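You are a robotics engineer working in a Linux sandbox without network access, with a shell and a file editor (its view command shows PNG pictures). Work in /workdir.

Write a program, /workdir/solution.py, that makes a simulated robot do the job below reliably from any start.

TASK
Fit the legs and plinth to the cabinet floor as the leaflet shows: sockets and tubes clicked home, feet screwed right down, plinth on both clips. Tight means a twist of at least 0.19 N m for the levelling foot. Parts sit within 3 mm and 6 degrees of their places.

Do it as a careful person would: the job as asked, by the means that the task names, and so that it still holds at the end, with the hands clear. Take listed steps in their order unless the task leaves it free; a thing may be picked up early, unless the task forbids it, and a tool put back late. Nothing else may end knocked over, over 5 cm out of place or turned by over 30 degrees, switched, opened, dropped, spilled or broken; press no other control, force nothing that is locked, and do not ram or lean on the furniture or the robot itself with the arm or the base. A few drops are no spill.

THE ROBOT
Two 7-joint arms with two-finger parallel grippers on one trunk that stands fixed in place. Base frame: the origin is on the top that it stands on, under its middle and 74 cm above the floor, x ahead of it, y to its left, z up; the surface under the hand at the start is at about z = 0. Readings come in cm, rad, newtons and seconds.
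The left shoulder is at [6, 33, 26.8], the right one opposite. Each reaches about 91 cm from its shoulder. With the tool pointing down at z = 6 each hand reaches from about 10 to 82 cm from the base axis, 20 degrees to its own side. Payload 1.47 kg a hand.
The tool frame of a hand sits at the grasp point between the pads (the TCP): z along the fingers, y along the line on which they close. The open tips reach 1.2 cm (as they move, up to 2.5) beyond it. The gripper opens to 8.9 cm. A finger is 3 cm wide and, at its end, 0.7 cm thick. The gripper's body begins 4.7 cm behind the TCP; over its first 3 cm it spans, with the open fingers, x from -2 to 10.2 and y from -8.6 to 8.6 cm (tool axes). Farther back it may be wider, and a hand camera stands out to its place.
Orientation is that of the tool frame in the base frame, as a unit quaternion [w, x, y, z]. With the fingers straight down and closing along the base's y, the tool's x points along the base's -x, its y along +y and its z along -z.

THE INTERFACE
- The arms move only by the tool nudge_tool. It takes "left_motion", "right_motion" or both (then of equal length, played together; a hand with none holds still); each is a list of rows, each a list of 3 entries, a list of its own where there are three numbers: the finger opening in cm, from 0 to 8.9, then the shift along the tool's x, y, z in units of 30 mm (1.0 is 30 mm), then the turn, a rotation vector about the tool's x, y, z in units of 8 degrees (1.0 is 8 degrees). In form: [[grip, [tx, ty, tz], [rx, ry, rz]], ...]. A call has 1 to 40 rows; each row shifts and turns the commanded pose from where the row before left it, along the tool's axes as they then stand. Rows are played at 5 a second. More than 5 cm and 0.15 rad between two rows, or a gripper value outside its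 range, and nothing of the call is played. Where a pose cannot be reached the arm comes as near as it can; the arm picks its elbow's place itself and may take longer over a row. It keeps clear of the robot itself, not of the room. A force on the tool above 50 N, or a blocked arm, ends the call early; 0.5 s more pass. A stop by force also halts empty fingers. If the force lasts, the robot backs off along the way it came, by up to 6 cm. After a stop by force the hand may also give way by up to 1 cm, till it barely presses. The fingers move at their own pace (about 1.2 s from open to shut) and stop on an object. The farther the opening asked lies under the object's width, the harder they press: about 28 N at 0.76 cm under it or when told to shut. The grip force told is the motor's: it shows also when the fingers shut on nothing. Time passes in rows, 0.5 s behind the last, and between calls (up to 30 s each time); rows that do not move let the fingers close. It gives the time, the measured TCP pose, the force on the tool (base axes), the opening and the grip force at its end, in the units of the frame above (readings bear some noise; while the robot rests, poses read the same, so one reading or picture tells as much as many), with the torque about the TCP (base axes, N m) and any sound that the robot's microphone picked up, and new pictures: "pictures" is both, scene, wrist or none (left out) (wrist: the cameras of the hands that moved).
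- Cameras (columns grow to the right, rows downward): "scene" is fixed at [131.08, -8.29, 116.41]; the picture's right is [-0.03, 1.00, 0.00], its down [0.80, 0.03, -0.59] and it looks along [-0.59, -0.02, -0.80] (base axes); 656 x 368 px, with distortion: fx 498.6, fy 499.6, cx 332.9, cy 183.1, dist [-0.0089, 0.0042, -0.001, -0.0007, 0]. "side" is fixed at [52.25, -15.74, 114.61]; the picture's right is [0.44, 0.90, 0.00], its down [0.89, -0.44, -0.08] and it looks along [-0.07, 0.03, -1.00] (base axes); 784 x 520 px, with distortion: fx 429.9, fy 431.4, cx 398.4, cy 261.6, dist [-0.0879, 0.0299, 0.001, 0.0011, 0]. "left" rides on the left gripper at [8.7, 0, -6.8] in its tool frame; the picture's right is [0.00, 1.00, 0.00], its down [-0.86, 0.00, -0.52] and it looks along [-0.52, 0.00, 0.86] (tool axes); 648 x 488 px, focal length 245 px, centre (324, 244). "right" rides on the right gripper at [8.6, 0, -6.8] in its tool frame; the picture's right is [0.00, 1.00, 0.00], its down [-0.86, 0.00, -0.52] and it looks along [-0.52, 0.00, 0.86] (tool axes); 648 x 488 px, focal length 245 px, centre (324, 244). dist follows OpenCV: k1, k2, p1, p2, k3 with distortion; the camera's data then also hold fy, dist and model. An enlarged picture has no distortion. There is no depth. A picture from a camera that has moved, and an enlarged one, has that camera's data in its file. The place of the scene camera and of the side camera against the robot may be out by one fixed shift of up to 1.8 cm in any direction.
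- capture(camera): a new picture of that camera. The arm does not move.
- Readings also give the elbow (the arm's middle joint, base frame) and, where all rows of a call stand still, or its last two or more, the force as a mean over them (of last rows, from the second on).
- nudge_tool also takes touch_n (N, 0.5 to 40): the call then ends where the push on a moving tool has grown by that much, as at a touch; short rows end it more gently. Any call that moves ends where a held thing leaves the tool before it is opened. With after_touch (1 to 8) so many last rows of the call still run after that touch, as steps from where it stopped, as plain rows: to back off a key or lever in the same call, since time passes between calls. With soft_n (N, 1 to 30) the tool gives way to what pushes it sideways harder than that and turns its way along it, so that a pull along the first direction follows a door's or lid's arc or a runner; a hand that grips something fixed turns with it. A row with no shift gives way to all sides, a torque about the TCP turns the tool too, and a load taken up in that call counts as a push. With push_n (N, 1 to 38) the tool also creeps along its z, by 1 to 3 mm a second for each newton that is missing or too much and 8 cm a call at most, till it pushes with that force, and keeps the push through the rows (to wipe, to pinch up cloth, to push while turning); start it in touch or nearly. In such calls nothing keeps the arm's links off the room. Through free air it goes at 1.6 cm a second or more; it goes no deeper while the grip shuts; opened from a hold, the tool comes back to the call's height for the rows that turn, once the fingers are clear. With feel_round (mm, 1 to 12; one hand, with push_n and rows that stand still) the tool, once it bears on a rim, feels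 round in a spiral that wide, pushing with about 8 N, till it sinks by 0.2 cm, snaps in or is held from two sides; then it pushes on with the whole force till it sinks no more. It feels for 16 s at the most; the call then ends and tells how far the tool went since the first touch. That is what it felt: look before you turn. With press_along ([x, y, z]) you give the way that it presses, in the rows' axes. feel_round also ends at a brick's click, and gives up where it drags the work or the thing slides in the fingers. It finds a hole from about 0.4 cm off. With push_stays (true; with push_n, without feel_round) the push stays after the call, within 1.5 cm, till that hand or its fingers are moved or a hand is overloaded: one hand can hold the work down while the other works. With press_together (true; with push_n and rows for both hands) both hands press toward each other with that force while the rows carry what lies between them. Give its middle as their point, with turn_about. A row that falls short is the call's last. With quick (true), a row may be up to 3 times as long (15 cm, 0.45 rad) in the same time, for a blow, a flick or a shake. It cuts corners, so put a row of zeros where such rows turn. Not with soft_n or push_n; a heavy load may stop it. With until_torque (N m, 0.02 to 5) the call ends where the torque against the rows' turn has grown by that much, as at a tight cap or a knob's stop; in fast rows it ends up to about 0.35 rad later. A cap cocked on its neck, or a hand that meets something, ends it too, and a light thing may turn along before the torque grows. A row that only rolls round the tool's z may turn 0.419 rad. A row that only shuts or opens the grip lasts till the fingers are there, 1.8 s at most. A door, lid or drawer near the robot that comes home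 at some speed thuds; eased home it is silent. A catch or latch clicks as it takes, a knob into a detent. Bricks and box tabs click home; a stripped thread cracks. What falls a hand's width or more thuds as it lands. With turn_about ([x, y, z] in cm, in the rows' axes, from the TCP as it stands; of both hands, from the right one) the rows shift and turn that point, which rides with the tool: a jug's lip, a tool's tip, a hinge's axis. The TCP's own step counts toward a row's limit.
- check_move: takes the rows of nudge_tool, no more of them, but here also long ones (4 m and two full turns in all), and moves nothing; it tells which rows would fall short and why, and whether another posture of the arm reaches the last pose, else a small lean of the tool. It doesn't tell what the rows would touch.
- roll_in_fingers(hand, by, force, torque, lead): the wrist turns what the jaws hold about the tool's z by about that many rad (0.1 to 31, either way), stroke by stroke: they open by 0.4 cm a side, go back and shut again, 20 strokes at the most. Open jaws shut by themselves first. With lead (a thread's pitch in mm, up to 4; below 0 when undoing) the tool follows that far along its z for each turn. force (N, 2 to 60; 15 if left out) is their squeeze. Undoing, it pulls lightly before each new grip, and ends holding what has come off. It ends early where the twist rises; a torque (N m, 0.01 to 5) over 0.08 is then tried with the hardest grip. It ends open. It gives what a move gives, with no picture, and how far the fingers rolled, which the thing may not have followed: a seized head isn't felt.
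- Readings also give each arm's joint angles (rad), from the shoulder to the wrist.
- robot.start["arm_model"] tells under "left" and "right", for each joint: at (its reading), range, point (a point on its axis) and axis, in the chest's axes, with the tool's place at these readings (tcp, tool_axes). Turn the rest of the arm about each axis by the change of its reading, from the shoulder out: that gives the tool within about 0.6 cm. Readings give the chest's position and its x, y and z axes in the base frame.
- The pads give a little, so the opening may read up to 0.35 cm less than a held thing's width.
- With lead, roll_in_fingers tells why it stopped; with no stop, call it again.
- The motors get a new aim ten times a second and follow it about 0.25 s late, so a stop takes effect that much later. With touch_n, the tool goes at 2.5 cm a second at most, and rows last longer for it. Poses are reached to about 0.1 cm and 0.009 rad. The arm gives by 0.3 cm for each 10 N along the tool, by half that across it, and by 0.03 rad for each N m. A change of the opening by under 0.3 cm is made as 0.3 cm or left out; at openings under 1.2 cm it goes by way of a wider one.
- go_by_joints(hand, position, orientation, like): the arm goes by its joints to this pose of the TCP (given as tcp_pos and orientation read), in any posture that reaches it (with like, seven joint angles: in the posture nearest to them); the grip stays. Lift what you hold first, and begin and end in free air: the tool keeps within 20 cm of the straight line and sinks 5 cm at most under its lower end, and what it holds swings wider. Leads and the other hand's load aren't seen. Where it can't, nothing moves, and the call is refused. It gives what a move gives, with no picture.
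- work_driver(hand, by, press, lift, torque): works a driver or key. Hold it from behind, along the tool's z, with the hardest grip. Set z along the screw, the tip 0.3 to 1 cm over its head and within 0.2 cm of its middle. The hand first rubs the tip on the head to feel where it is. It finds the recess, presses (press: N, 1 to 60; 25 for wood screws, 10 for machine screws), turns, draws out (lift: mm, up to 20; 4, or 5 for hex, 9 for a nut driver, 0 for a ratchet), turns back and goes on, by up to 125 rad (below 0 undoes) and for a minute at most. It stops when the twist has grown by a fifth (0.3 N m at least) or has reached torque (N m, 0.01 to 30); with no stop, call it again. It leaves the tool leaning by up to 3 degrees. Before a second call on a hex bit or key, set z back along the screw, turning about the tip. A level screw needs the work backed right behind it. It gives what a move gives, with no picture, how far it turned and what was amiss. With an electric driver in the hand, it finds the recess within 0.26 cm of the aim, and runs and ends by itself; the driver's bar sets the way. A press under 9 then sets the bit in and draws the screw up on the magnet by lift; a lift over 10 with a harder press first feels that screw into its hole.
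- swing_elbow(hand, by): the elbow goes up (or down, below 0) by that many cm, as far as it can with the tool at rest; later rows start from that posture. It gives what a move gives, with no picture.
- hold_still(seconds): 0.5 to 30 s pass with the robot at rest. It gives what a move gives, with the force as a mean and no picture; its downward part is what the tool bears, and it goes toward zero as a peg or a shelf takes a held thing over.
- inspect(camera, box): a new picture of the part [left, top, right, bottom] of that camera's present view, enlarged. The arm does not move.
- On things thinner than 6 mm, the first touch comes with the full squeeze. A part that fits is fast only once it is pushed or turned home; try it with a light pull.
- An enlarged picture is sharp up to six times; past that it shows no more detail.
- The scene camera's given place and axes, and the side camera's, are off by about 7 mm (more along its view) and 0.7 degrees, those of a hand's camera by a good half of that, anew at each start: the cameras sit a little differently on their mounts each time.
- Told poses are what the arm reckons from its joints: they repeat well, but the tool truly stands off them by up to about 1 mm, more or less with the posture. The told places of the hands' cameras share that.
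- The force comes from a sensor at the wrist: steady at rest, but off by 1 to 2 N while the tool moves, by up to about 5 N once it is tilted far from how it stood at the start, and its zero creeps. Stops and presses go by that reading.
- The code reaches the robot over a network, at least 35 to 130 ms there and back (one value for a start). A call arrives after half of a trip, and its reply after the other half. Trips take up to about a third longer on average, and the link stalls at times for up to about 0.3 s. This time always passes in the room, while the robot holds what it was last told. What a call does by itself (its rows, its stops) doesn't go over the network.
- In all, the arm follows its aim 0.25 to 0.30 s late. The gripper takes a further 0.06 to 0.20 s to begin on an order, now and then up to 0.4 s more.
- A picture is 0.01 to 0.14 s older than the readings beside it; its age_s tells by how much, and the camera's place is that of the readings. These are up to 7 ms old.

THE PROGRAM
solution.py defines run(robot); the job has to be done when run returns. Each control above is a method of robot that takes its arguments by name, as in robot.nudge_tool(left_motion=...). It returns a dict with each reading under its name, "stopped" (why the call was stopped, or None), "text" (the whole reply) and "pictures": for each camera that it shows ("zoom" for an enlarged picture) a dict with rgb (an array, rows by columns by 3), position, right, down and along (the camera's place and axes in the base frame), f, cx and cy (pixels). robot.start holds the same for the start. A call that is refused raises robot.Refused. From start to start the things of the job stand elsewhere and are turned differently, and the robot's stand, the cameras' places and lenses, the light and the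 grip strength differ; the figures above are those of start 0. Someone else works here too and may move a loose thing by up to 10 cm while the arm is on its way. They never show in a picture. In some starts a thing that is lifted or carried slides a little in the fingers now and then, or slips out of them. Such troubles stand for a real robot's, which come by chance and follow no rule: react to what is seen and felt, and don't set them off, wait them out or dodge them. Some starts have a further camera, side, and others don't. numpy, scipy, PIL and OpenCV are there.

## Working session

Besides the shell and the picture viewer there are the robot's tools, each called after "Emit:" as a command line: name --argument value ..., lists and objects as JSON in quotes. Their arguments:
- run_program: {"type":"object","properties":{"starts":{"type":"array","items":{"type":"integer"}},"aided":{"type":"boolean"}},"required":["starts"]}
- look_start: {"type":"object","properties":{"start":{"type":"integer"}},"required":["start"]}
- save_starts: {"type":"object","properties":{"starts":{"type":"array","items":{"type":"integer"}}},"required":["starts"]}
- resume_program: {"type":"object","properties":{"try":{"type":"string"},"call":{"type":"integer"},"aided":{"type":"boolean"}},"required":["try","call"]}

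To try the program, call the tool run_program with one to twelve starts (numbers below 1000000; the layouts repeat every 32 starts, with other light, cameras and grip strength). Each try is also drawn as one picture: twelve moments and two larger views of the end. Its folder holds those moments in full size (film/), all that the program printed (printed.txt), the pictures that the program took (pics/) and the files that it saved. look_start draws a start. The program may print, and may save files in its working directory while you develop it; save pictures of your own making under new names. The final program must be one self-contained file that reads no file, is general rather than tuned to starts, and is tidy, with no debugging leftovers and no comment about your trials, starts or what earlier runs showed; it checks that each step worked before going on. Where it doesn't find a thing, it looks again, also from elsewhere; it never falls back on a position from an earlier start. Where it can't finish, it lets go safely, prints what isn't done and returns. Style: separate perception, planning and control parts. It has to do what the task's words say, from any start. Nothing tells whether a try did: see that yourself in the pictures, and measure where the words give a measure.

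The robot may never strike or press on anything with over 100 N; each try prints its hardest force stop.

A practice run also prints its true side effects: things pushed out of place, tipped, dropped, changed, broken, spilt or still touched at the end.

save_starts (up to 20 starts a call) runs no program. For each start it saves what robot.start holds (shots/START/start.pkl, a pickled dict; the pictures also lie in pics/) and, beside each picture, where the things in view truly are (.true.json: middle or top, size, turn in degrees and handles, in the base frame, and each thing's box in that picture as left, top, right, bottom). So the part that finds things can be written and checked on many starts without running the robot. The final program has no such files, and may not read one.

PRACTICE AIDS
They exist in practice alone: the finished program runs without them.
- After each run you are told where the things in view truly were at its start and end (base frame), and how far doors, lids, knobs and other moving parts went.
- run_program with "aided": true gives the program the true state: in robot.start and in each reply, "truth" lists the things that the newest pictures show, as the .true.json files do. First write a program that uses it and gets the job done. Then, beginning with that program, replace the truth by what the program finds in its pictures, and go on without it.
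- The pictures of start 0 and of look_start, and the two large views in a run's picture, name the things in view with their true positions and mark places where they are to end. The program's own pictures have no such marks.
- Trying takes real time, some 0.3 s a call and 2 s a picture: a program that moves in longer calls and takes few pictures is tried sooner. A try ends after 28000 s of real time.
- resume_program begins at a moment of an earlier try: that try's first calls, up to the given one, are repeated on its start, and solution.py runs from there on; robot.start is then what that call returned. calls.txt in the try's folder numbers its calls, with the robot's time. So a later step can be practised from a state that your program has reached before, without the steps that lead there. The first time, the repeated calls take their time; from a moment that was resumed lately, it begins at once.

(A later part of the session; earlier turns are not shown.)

```bash
cd /workdir && sed -n 1561,1920p solution.py
```

```text
        """Views of a target from several sides: at each, one enlarged round each set of points in `details`."""
        postures = viewpoints(self.space(arm), arm.camera.told, arm.joints, target, count, **placing)
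        views, other = [], self.other(arm)
        if postures and not other.load:
            self.park(other)
        for joints in postures:
            with suppress(Refusal):
                self.travel(arm, joints)
                arm.set_gap(FULL_OPEN)
                views += [arm.look(other, points) for points in details]
        return views

    def find_panel(self):
        """A first, rough pose of the panel, which may be out by half a turn."""
        arm, other = self.arms["right"], self.arms["left"]
        for each in (arm, other):
            each.move(raised(each.tool, max(33 - each.tool[2, 3], 0)), step=3.0)
        self.park(other)
        for x, y, z, yaw in ((45, -5, 40, 50), (45, -5, 33, 140), (40, 15, 36, 180), (48, -28, 36, 180)):
            self.go_to(arm, pose([x, y, z]) @ turn(Z, rad(yaw)) @ DOWN @ turn(Y, rad(18)))
            if match := match_holes(arm.look(other)):
                return match[0]
        raise Setback("the cabinet floor was not found")

    def survey(self):
        """Calibrate both cameras on the panel's holes, then find everything on the table."""
        panel, views = self.find_panel(), {}
        for hand, zones in (("right", ((-25, 22, 3), (-33, -3, 5))), ("left", ((32, 3, 4),))):
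            arm, holes = self.arms[hand], apply(panel, HOLES)
            views[hand] = self.tour(arm, holes.mean(axis=0), 4, aside=20, details=(None, holes))
            panel = calibrate(arm.camera, views[hand], heading(panel))
            if not self.panels:
                panel = face_plinth_side(panel, views[hand])
                self.things += [Thing(PANEL, panel), Thing(BEYOND, panel)]
            for x, y, count in zones:
                views[hand] += self.tour(arm, apply(panel, [x, y, PANEL_TOP]), count)
            self.panels[hand] = calibrate(arm.camera, views[hand], heading(panel))
        self.find_fixtures([view for view in views["right"] + views["left"] if view.is_wide])

    def find_fixtures(self, views):
        """Find the leaflet and the plinth, looking from more places until both are seen, then the parts."""
        panel, arm = self.panels["right"], self.arms["right"]
        unseen = self.of(UNSEEN)
        for shape in (LEAFLET, PLINTH):
            for x, y in ((-20, 30), (-38, 0), (5, 30), (None, None)):
                found = Survey(views, panel, *BENCH).find([shape], self.without(*unseen))
                if found or x is None:
                    break
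                views += self.tour(arm, apply(panel, [x, y, 0]), 3, span=46.0)
            if not found:
                raise Setback(f"the {shape.name} was not found")
            self.things += found
        self.things = self.without(*unseen)
        for stand, thing in zip((EASEL, RACK), self.of(LEAFLET, PLINTH)):
            self.things.append(Thing(stand, pose(thing.pose[:3, 3] * (1, 1, 0)) @ turn(Z, heading(thing.pose))))
        self.note_parts(Survey(views, panel, *BENCH))

    def note_parts(self, survey, fallen=False):
        survey.allow_for({*self.of(MAST, COLUMN, LEAFLET, PLINTH), *self.placed.values()})
        for thing in survey.find(self.missing, self.things, fallen):
            self.things.append(thing)
            self.missing.remove(thing.shape)

    def best_placed(self, spot):
        """The arm that can best look round this spot."""
        return min(self.arms.values(), key=lambda arm: abs(np.linalg.norm((spot - arm.kinematics.shoulder)[:2]) - 38))

    def search(self, middle, radius=18.0):
        """Look round a place, and find anew all the small loose parts that are there."""
        arm = self.best_placed(middle)
        views = self.tour(arm, middle * (1, 1, 0) + 3 * Z, 5, span=30.0)
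        if len(views) < 4:
            views += self.tour(self.other(arm), middle * (1, 1, 0), 4)
        for thing in self.loose(SMALL):
            if np.abs(thing.centre - middle)[:2].max() < radius:
                self.forget(thing)
        reach = np.full(2, radius + 8)
        self.note_parts(Survey(views, pose(middle * (1, 1, 0)), -reach, reach), fallen=True)

    def forget(self, thing):
        self.things.remove(thing)
        self.missing.append(thing.shape)

    def find_again(self, thing):
        if thing.shape is PLINTH:
            return self.find_plinth(thing)
        self.forget(thing)
        self.search(thing.centre)

    def find_plinth(self, plinth):
        """Find where the plinth stands; until then, the arms keep clear of its last place."""
        views, others = [], self.without(plinth, *self.of(RACK, CLIP))
        for middle in (plinth.top, self.of(RACK)[0].centre, self.of(PANEL)[0].centre):
            views += self.tour(self.arms["right"], middle, 4, span=40.0)
            if found := Survey(views, self.panels["right"], *BENCH).find([PLINTH], others, fallen=True):
                plinth.pose = found[0].pose
                return
        raise DeadEnd("the plinth was not found standing anywhere")

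    def search_widely(self, shape):
        """Unless a loose part of this shape is known, search the whole table for one, twice if need be."""
        zones = (-30, -3), (28, -3), (0, 0), (-25, 20), (25, 20), (-48, 5), (0, 25), (48, -3)
        for shift, zone in itertools.product(((0, 0), (4, -7)), zones):
            if not self.loose([shape]):
                self.search(apply(self.panels["right"], [*np.add(zone, shift), 0]))
        if not self.loose([shape]):
            raise DeadEnd(f"no loose {shape.name} was found on the table")

    def study_tube(self, tube, views):
        """Learn which end of a tube is the tapered one, from further views if these leave it in doubt."""
        ways, shares = tell_ends(tube, views, self.without(tube))
        if len(shares) < 2 or shares.mean(axis=0).max() < 0.55:
            self.doubted = [tube]
            raise Setback("a tube is not where it was")
        favour = (0.2 if lean(tube.pose) < 0.5 else 0, 0)       # a tube that stands is most often the right way up
        if np.ptp(shares.sum(axis=0) + favour) < 0.2:
            views += self.tour(self.best_placed(tube.centre), tube.centre, 4, span=24.0, details=[tube.corners])
            ways, shares = tell_ends(tube, views, self.without(tube))
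        tube.pose = ways[np.argmax(shares.sum(axis=0) + favour)]
        self.studied.append(tube)

    def study_tubes(self):
        """Look closely at the loose tubes, at those that lie near each other in one tour."""
        while tubes := [tube for tube in self.loose([TUBE]) if tube not in self.studied]:
            tubes = [tube for tube in tubes if np.linalg.norm(tube.centre - tubes[0].centre) < 24]
            middle, outlines = np.mean([tube.centre for tube in tubes], axis=0), [tube.corners for tube in tubes]
            views = self.tour(self.best_placed(middle), middle, 3, span=28.0, details=outlines)
            for n, tube in enumerate(tubes):
                self.study_tube(tube, views[n::len(tubes)])

    # ---- moving parts

    def place_of(self, shape, station, hand, height):
        if shape is PLINTH:
            a, b = (apply(self.placed[CLIP, n].pose, PIN_OUT * Y) for n in range(2))
            between = pose([*(a + b)[:2] / 2, height]) @ turn(Z, np.arctan2(a[1] - b[1], a[0] - b[0]))
            return between @ pose(EYE_OUT * Y)
        return self.panels[hand] @ pose([*STATIONS[station], height])

    def centring(self, plinth_pose):
        """The shift that brings the plinth midway between the legs."""
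        panel = self.panels["right"]
        return pose(panel[:3, 0] * ((panel - plinth_pose)[:3, 3] @ panel[:3, 0]))

    def spaces(self, thing):
        """Each arm's room for handling this thing, the arm that is already at work first."""
        return {arm.hand: self.space(arm, thing) for arm in (self.active, self.other(self.active))}

    def seize(self, thing, transfer):
        """Look at the thing from just above it, then close the fingers on it."""
        arm = self.active = self.arms[transfer.hand]
        self.park(self.other(arm))
        arm.set_gap(transfer.opening)
        away = BACK_OFF
        if thing.shape is PLINTH:       # it is seen best from as high as the arm reaches
            heights = away + np.arange(1, 5)
            away += arm.kinematics.solve(raised(thing.pose @ transfer.grasp, heights), spare=0.04)[1].sum()
        self.go_to(arm, backed_off(thing.pose @ transfer.grasp, away))
        view = arm.look(self.other(arm))
        seen, share = fit_resting(thing, [view], self.without(thing), 0.6)
        self.doubted = [near for near in self.loose() if np.linalg.norm(near.centre - thing.centre) < 22
                        and has_gone(near, view, self.without(near))]
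        if self.doubted or share < 0.4:
            self.doubted = self.doubted or [thing]
            if any(arm.is_at(tool, 1.0) for tool in self.misled):
                arm.barred.append(arm.joints)
            self.misled.append(arm.tool)
            raise Setback(f"a {self.doubted[0].shape.name} is not where it was")
        thing.pose, tool = seen.pose, seen.pose @ transfer.grasp
        if room_to_take(self.space(arm, thing), tool[None], transfer.width)[1][0] < 0.03:
            raise Setback(f"the {thing.shape.name} has to be taken another way")
        self.doubted = [thing]
        try:
            arm.move(backed_off(tool, away - 0.5))
            if arm.move(tool, step=0.5, touch=6) and distance(arm.tool, tool) > 0.25:
                raise Setback(f"the fingers met something on their way to the {thing.shape.name}")
            arm.grasp(thing, inverse(transfer.grasp), transfer.width)
        except Setback:
            arm.set_gap(transfer.opening)
            arm.move(backed_off(tool, away))
            arm.barred.append(arm.joints)
            raise
        return arm

    def take(self, thing, transfer):
        """Pick a thing up, and bring it away from the table's edge."""
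        arm = self.seize(thing, transfer)
        if thing.shape is PLINTH:
            self.carry_low(arm, transfer.target)
            return arm
        if thing.shape is TUBE and any(overlap(thing, socket) > 1.0 for socket in self.of(SOCKET)):
            self.ease_out(arm)
        space, panel = self.space(arm), self.panels[arm.hand]
        arm.move(way_up(space, panel, arm.tool, arm.outline()), step=1.2)
        goal = raised(transfer.target, BACK_OFF) @ transfer.grasp
        for joints in way_inland(space, panel, arm.joints, goal, arm.outline()):
            with suppress(Refusal):
                self.travel(arm, joints)
        return arm

    def ease_out(self, arm):
        """Draw a tube out of its socket. Where it binds it would lift the panel, so the grip is taken afresh."""
        tube, tool = arm.load, arm.tool
        for _ in range(3):
            if not arm.move(raised(arm.tool, 3.0), step=0.1, touch=3):
                return
            arm.release()
            arm.settle(tool)
            arm.grasp(tube, arm.held, arm.width)
        self.let_go(arm)
        raise Setback("the tube binds in its socket")

    def carry_low(self, arm, target):
        """Carry the plinth to beside its target, slowly and so low that it cannot fall out of the fingers' reach."""
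        def level(T):
            return pose([*T[:2, 3], seat.rest + seat.stroke]) @ turn(Z, heading(T)) @ inverse(arm.held)

        def lift():
            arm.move(level(arm.load.pose), step=0.6)
            self.watch(arm)
            arm.move(level(arm.load.pose), step=0.6)

        seat = SEATS[PLINTH]
        lift()
        for stop in plinth_lane(self.place_of(PLINTH, 0, arm.hand, seat.rest), arm.load.pose, target):
            for tries_left in range(3, -1, -1):
                if not arm.move(level(stop), step=1.0, touch=5):
                    break
                if not tries_left:
                    raise Setback("the plinth meets something on its way")
                lift()
            with suppress(Refusal):
                self.go_to(arm, arm.tool)       # brings the elbow back up
        lift()

    def note_hold(self, arm, views, frame=pose()):
        """Note how the load sits in the fingers; `frame` leads from the arm's reckoning to that of the views."""
        part, others = Thing(arm.load.shape, frame @ arm.load.pose), self.without(arm.load)
        seen, share = fit_held(part, frame @ arm.tool, views, others, arm.knocked)
        if share > 0.35:
            arm.load.pose = inverse(frame) @ seen.pose
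            arm.held = inverse(arm.tool) @ arm.load.pose

    def watch(self, arm):
        """See with the other arm's camera how the plinth sits in the fingers; the legs tie the two arms together."""
        other = self.other(arm)
        legs = Thing(LEGS, self.panels[other.hand])
        shown = np.vstack([arm.load.corners, legs.corners])
        if views := self.tour(other, arm.load.centre, 2, details=[shown], span=46.0, slants=(40, 48, 56)):
            seen, share = fit_edges(legs, views, [arm.load], freedoms_of(LEGS, (X, Y, Z)), 0.4)
            self.note_hold(arm, views, (seen if share > 0.3 else legs).pose @ inverse(self.panels[arm.hand]))
        self.park(other)

    def sight(self, arm, mate):
        """See how the part sits in the fingers; gives by how much its mate is off from where it was expected."""
        if arm.load.shape is PLINTH:
            self.watch(arm)
            return np.zeros(3)
        view = arm.look(self.other(arm), np.vstack([thing.corners for thing in (arm.load, mate) if thing]))
        self.note_hold(arm, [view])
        if mate:
            others = self.without(mate, *self.of(PANEL))
            seen, share = fit_edges(mate, [view], others, freedoms_of(mate.shape, (X, Y)), 0.25)
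            if share > 0.62:
                return seen.centre - mate.centre
        return np.zeros(3)

    def hover(self, arm, targets, height, mate=None):
        """Bring the held part over one of the target poses; gives the tool pose that would put it there."""
        for _ in range(4):
            target = plan_put(self.space(arm), arm.joints, arm.held, arm.width, targets, height)
            if target is None:
                break
            with suppress(Refusal):
                self.go_to(arm, raised(target, height) @ inverse(arm.held))
                tool = pose(self.sight(arm, mate)) @ nearest_alike(arm.load, target) @ inverse(arm.held)
                if arm.is_at(raised(tool, height), 0.7):
                    return tool
        raise Setback(f"the {arm.load.shape.name} cannot be brought to its place as it is held")

    def insert(self, arm, targets, seat, mate):
        """Lower the held part into its seat; the targets are its poses where it comes to rest."""
        def height():
            return arm.load.pose[2, 3]

        def binds():
            """A clip that binds on its tube would lift the panel if pulled; once let go, it slides down."""
            depth = seat.mouth - height()
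            return depth > 1.3 or depth > 0.3 and arm.move(raised(arm.tool, depth), step=0.15, touch=3.5)

        entered = seat.rest + min(0.5 * (seat.mouth - seat.rest), 0.5)
        for _ in range(3):
            tool = self.hover(arm, targets, seat.stroke, mate)
            arm.settle(raised(tool, seat.mouth + 0.5 - seat.rest))
            arm.move(raised(tool, max(seat.mouth - 1.0 - seat.rest, -0.1)), step=0.15, touch=4)
            if height() > max(seat.mouth - 0.7, entered):
                arm.push(8, feel_round=4)
                tool = raised(arm.tool, seat.rest - height())
            if entered < height() < seat.mouth - 0.3:
                arm.move(tool, step=0.4, touch=10)
            if height() < entered or arm.load.shape is CLIP and binds():
                return
            arm.knocked = True
            arm.move(raised(arm.tool, seat.rest + seat.stroke - height()), step=1.0)
        raise Setback(f"the {arm.load.shape.name} does not go into its place")

    def let_go(self, arm):
        """Open the fingers and lift them clear of the part, and of the leg that it is on."""
        top = max(thing.top[2] for thing in self.of(*SEATS)
                  if np.linalg.norm((thing.pose - arm.load.pose)[:2, 3]) < 1.0)
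        arm.release()
        lowest = carry(arm.tool, hand_balls(arm.gap))[:, 2].min()
        arm.move(backed_off(arm.tool, np.clip(top + 1.5 - lowest, 2.0, 11.0)))

    def set_down(self, arm, targets):
        tool = self.hover(arm, targets, BACK_OFF)
        arm.move(raised(tool, 0.6), step=0.5, touch=4)
        arm.move(raised(tool, -0.1), step=0.15, touch=3)
        self.let_go(arm)

    def put_aside(self, arm):
        """Set down what the arm holds: the plinth in its rack, a small part wherever there is room."""
        part = arm.load
        if part.shape is PLINTH:
            rack = raised(self.of(RACK)[0].pose, RACK_FLOOR)
            self.carry_low(arm, rack)
            return self.set_down(arm, rack[None])
        spots = free_spots(self.panels["right"], self.without(part), part.centre)
        gaps = 0, 0.7, 1.5, 3       # the fingertips may stand out below the part
        for gap, rest, spot in itertools.product(gaps, part.shape.rests, spots):
            targets = resting_poses(part.shape, rest, spot + gap * Z).reshape(-1, 4, 4)
            if plan_put(self.space(arm), arm.joints, arm.held, arm.width, targets, BACK_OFF) is not None:
                return self.set_down(arm, targets)
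        raise Setback(f"there is no place to set the {part.shape.name} down")

    def stage(self, thing, serves):
        """Move a thing into the open, to a pose that `serves`; tells whether there was a way."""
        spots = free_spots(self.panels["right"], self.without(thing), thing.centre)
        if transfer := plan_staging(self.spaces(thing), thing, spots, serves):
            self.set_down(self.take(thing, transfer), look_alikes(thing.shape, transfer.target))
            self.doubted = []
            if thing.shape.tips and lean(transfer.target) > 0.1:
                self.find_again(thing)
        return transfer is not None

    def shove(self, thing):
        """Push a thing that the fingers cannot get round into the open; tells whether there was a way."""
        for hand, space in self.spaces(thing).items():
            if stroke := plan_shove(space, self.panels[hand], thing):
                arm = self.active = self.arms[hand]
                self.park(self.other(arm))
                arm.set_gap(0)
                self.go_to(arm, raised(stroke[0], BACK_OFF))
                self.doubted = [thing]
                if not arm.move(stroke[0], step=0.5, touch=5):
                    arm.move(stroke[1], step=0.3, touch=6)
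                arm.move(raised(arm.tool, BACK_OFF))
                self.find_again(thing)
                return True
        return False
```

```bash
cd /workdir && sed -n 1921,2230p solution.py
```

```text
    def make_way(self, parts, targets, stroke):
        """Set one of the parts down where it can be taken to a target or, failing that, what is in their way."""
        def at_once(there):
            return plan_transfer(self.spaces(part), there, targets, stroke)

        def in_two_moves(there):
            floor = there.corners[:, 2].min()
            return plan_staging(self.spaces(part), there, [np.r_[there.centre[:2], floor]], at_once)

        def out_of_the_way(there):
            return lean(there.pose) < lean(thing.pose) + 0.1 and distance(there.pose, thing.pose) > 8

        def nearness(thing):
            return min(np.linalg.norm(thing.centre - part.centre) for part in parts)

        for serves, part in itertools.product((at_once, in_two_moves), parts):
            if part.shape in SMALL and self.stage(part, serves):
                return
        for thing in sorted(self.loose(SMALL), key=nearness):
            if nearness(thing) < 14 and self.stage(thing, out_of_the_way):
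                return
        if any(part.shape in SMALL and self.shove(part) for part in parts):
            return
        for arm in self.arms.values():
            arm.barred.clear()
        self.doubted = parts[:1]
        raise Setback(f"no {parts[0].shape.name} can be taken where it lies")

    def clear_place(self, fitted):
        """Move loose parts away from where this one is to be."""
        for thing in self.loose(SMALL):
            if thing in self.things and overlap(thing, fitted) > -1.0:
                if not self.stage(thing, lambda there: overlap(there, fitted) < -1.5):
                    self.shove(thing)

    def choose(self, shape, station):
        """A loose part for this station and the transfer that brings it there; parts are restaged if need be."""
        def merit(part, transfer):
            lies_on_something = part.corners[:, 2].min() > 0.8
            return transfer.merit + 0.03 * (transfer.hand == self.active.hand) + lies_on_something

        seat = SEATS[shape]
        targets = look_alikes(shape, self.place_of(shape, station, "right", seat.rest))
        self.clear_place(Thing(shape, targets[0]))
        for _ in range(4):
            self.search_widely(shape)
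            if shape is TUBE:
                self.study_tubes()
            plans = [(thing, transfer) for thing in self.loose([shape])
                     if (transfer := plan_transfer(self.spaces(thing), thing, targets, seat.stroke))]
            if plans:
                return max(plans, key=lambda plan: merit(*plan))
            self.make_way(self.loose([shape]), targets, seat.stroke)
        raise Setback(f"no way was found to bring a {shape.name} to its place")

    def bring(self, shape, station):
        """Fetch a part and put it loosely into its place."""
        seat = SEATS[shape]
        thing, transfer = self.choose(shape, station)
        arm = self.take(thing, transfer)
        arm.clicks = 0
        for (kind, number), fitted in self.placed.items():
            fitted.pose[:2, 3] = self.place_of(kind, number, arm.hand, 0)[:2, 3]
        place = self.place_of(shape, station, arm.hand, seat.rest)
        mate = {SOCKET: Thing(HOLE_GROUP, raised(place, PANEL_TOP - seat.rest)), PLINTH: None,
                TUBE: self.placed.get((SOCKET, station))}.get(shape, self.placed.get((TUBE, station)))
        self.insert(arm, look_alikes(shape, place, 5), seat, mate)
        self.placed[shape, station], self.doubted = thing, []
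        if shape is PLINTH:
            arm.settle(self.centring(place) @ arm.tool)
        self.let_go(arm)
        thing.pose = place

    # ---- fastening

    def reject(self, thing, complaint, lost=True):
        """A part does not sit as it should: count it as loose again and, if lost, as one to be looked for."""
        step = next(step for step, part in self.placed.items() if part is thing)
        del self.placed[step]
        if step not in self.to_do:
            self.to_do.insert(0, step)
        self.doubted = [thing] if lost else []
        raise Setback(f"the {thing.shape.name} {complaint}")

    def click_home(self, thing):
        """Press on a socket's or tube's rim with the fingertips until it snaps in."""
        wall = thing.shape.pieces[0]
        arm, tool = self.go_over(thing, round(wall.bore + 0.8, 1))
        arm.clicks = 0
        on_rim = arm.move(raised(tool, -1.6), step=0.3, touch=4) and arm.is_at(raised(tool, -1.0), 0.6)
        if on_rim:
            arm.press_until_click()
        arm.move(raised(tool, 2.0))
        if on_rim and not arm.clicks and thing.shape is TUBE:
            thing.pose = end_for_end(thing)
            self.reject(thing, "does not click this way up", lost=False)
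        if not arm.clicks:
            self.reject(thing, "did not click")

    def screw_down(self, foot):
        """Run the foot down its thread in long strokes, then tighten it."""
        width, seat = 2 * FOOT.pieces[0].half[0], SEATS[FOOT]
        arm, tool = self.go_over(foot, width + 1.0)
        arm.move(raised(tool, -2.4), step=0.5, touch=6)
        to_turn = 2 * np.pi * ((foot.pose[2, 3] - seat.home) / THREAD_PITCH - 0.45)
        while to_turn > 0.1:
            way = arm.kinematics.signs[6]
            arm.set_gap(width + 1.0)
            arm.roll(-2.7 - way * arm.joints[6])
            arm.settle(pose([*tool[:2, 3], arm.tool[2, 3]]) @ turn(Z, heading(arm.tool) + np.pi) @ DOWN)
            arm.set_gap(width - 1.0)
            if arm.gap < width - 0.7:
                arm.set_gap(width + 1.0)
                arm.move(raised(tool, 2.0))
                self.reject(foot, "is not on its tube")
            stopped = arm.roll(min(to_turn, 5.4), push_n=4, until_torque=0.2)["stopped"]
            to_turn = 0 if stopped else to_turn - 5.4
        foot.pose[2, 3] = seat.home
        arm.set_gap(width + 1.0)
        arm.roll(-1.5 - arm.kinematics.signs[6] * arm.joints[6])
        reply = arm.call("roll_in_fingers", hand=arm.hand, by=25, force=20, torque=TIGHT, lead=10 * THREAD_PITCH)
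        arm.asked_gap = float(width + 1.2)
        arm.move(raised(arm.tool, 5.0))
        if "torque asked" not in (reply["stopped"] or ""):
            raise Setback("the foot did not come tight")

    def measure(self, thing):
        """Look closely at a part in its seat and note just where it sits; tells whether it was seen there."""
        for arm in (self.arms["right"], self.arms["left"]):
            views = self.tour(arm, thing.top, 3, details=[thing.corners], span=27.0)
            seen, share = fit_seated(thing, views, self.without(thing))
            if share > 0.45 and distance(seen.pose, thing.pose) < 0.5:
                thing.pose = seen.pose
                return True
        return False

    def swing_clip(self, clip, goal):
        """Take a clip by its pin and swing it round its tube toward the goal, by 45 degrees at most."""
        def arc():
            angle = np.clip(rotation_between(clip.pose, goal)[2], *rad([-45, 45]))
            return clip.pose @ turn(Z, np.linspace(0, angle, int(abs(angle) / 0.2) + 2)[1:])

        if transfer := plan_transfer(self.spaces(clip), clip, arc()[-1:], BACK_OFF, BY_THE_PIN):
            arm = self.seize(clip, transfer)
            for stop in arc():
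                arm.settle(stop @ transfer.grasp)
            self.let_go(arm)
            clip.pose = pose(goal[:3, 3]) @ turn(Z, heading(clip.pose))

    def aim_clip(self, station):
        """Turn a clip until its pin points straight at the plinth's side."""
        clip, goal = self.placed[CLIP, station], self.place_of(CLIP, station, "right", SEATS[CLIP].home)
        for allowed in rad([2.5, 2.5, 4.5]):
            if not (self.measure(clip) or (FOOT, station) in self.placed):      # under a foot it cannot come off
                self.reject(clip, "is not on its tube")
            if abs(rotation_between(clip.pose, goal)[2]) < allowed:
                return
            with suppress(Refusal):
                self.swing_clip(clip, goal)
        raise Setback("a clip's pin does not point at the plinth's side")

    def locate_legs(self):
        """Take the panel's pose anew from its legs: it has play in its frame, and the screwing shifts it."""
        legs = Thing(LEGS, self.panels["right"])
        views = self.tour(self.arms["right"], legs.top, 3, details=[legs.corners], span=32.0)
        seen, share = fit_resting(legs, views, self.of(PLINTH, CLIP), 0.4)
        if share > 0.4:
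            self.panels["right"] = seen.pose

    def ready_clips(self):
        """Aim both clips for the plinth; a plinth that has missed them goes back to its rack first."""
        rack = raised(self.of(RACK)[0].pose, RACK_FLOOR)
        for plinth in self.loose([PLINTH]):
            if distance(plinth.pose, self.place_of(PLINTH, 0, "right", PANEL_TOP)) < 8:
                if transfer := plan_transfer(self.spaces(plinth), plinth, rack[None], BACK_OFF):
                    self.put_aside(self.seize(plinth, transfer))
                    self.find_plinth(plinth)
        self.locate_legs()
        for station in range(2):
            self.aim_clip(station)

    def check_seated(self, thing):
        """Look whether a part stands where it was fastened."""
        view = self.active.look(self.other(self.active), thing.corners)
        seen, share = fit_resting(thing, [view], self.without(thing), 0.6)
        if not (share > 0.5 and distance(seen.pose, thing.pose) < 0.4 or self.measure(thing)):
            self.reject(thing, "is not in its place")

    def check_plinth(self, plinth):
        """Look whether both pins stand in the plinth's eyes."""
        clips = [self.placed[CLIP, n] for n in range(2)]
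        if not self.measure(plinth):
            self.reject(plinth, "is not in its place")
        for clip in clips:
            self.measure(clip)
        pins = np.array([apply(clip.pose, PIN_OUT * Y) for clip in clips])
        eyes = apply(plinth.pose, grid(STATIONS[:2, 0], [-EYE_OUT], [0]))
        if np.linalg.norm((pins - eyes)[:, :2], axis=1).max() > 0.8:
            self.reject(plinth, "is not on both pins")

    def align_plinth(self, plinth):
        """Slide the plinth along, the clips turning with it, until it is midway between the legs."""
        for allowed in (0.11, 0.13, 0.22):
            self.check_plinth(plinth)
            shift = self.centring(plinth.pose)
            if distance(shift, pose()) < allowed:
                return
            if transfer := plan_transfer(self.spaces(plinth), plinth, plinth.pose[None], BACK_OFF):
                arm = self.seize(plinth, transfer)
                arm.settle(shift @ arm.tool)
                self.let_go(arm)
                plinth.pose = self.centring(plinth.pose) @ plinth.pose
        raise Setback("the plinth is not midway between the legs")

    def fit(self, shape, station):
        """One step of the leaflet: bring a part, fasten it and check it."""
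        if (shape, station) not in self.placed:
            if shape is PLINTH:
                self.ready_clips()
            self.bring(shape, station)
        thing = self.placed[shape, station]
        if shape in (SOCKET, TUBE) and not self.active.clicks:
            self.click_home(thing)
        elif shape is FOOT:
            self.screw_down(thing)
        thing.pose[2, 3] = SEATS[shape].home
        if shape is CLIP:
            self.aim_clip(station)
        elif shape is PLINTH:
            self.align_plinth(thing)
        else:
            self.check_seated(thing)

    # ---- the whole job

    def search_the_work(self, shape, station):
        """A part that is found nowhere else may have fallen into its place, or onto what has been fitted."""
        seat, panel = SEATS[shape], self.panels["right"]
        thing = Thing(shape, self.place_of(shape, station, self.active.hand, seat.rest if shape is FOOT else seat.home))
        known = any(np.linalg.norm(part.centre - thing.centre) < 1 for part in self.loose([shape]))
        if not known and self.measure(thing):
            self.placed[shape, station] = thing
        else:
            views = self.tour(self.arms["right"], apply(panel, 6 * Z), 5, span=34.0)
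            thing = views and find_perched(shape, views, panel, self.things)
        if thing:
            self.things.append(thing)
            self.missing.remove(shape)

    def recover(self, shape, station):
        """After a setback: put down what is held, and look again for what may have moved."""
        if self.active.load in self.placed.values():
            self.let_go(self.active)
        elif self.active.load:
            self.put_aside(self.active)
        while self.doubted:
            thing = self.doubted.pop()
            if thing in self.loose():
                self.find_again(thing)
        if shape in self.missing and (shape, station) not in self.placed:
            self.search_the_work(shape, station)

    def next_step(self):
        """The next step in the leaflet's order; stations far from the parts come first."""
        shape = self.to_do[0][0]
        parts = [thing.pose for thing in self.loose([shape])]
        return max((step for step in self.to_do if step[0] is shape),
                   key=lambda step: sum(distance(self.place_of(*step, "right", 0), part) for part in parts))

    def work(self):
        self.survey()
        step, setbacks = None, Counter()
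        while self.to_do:
            if step not in self.to_do or step[0] is not self.to_do[0][0]:
                step = self.next_step()
            try:
                self.recover(*step)
                self.fit(*step)
                self.to_do.remove(step)
            except Setback as setback:
                setbacks[step] += 1
                if setbacks[step] >= ATTEMPTS or isinstance(setback, DeadEnd):
                    raise
                print(f"Trying again: {setback}.")

    def withdraw(self):
        """Set down gently whatever is still held, and take both hands away from the work."""
        for arm in (self.active, self.other(self.active)):
            with suppress(Setback):
                if arm.load:
                    arm.move(raised(arm.tool, -arm.tool[2, 3]), step=0.5, touch=4)
            with suppress(Setback):
                if arm.load:
                    self.let_go(arm)
            with suppress(Setback):
                self.park(arm)


def run(robot):
    fitter = Fitter(robot)
    try:
        fitter.work()
    except Setback as setback:
        print(f"Giving up: {setback}.")
        print("Not done:", ", ".join(f"{shape.name} {station + 1}" for shape, station in fitter.to_do))
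    finally:
        fitter.withdraw()
```

```bash
cd /workdir && cp solution.py tmp/final_052.py && grep -n "open(\|DBG\|truth\|pickle" solution.py; md5sum solution.py
```

```text
105e470f4c813f4a220074109c1d6c0d  solution.py
```

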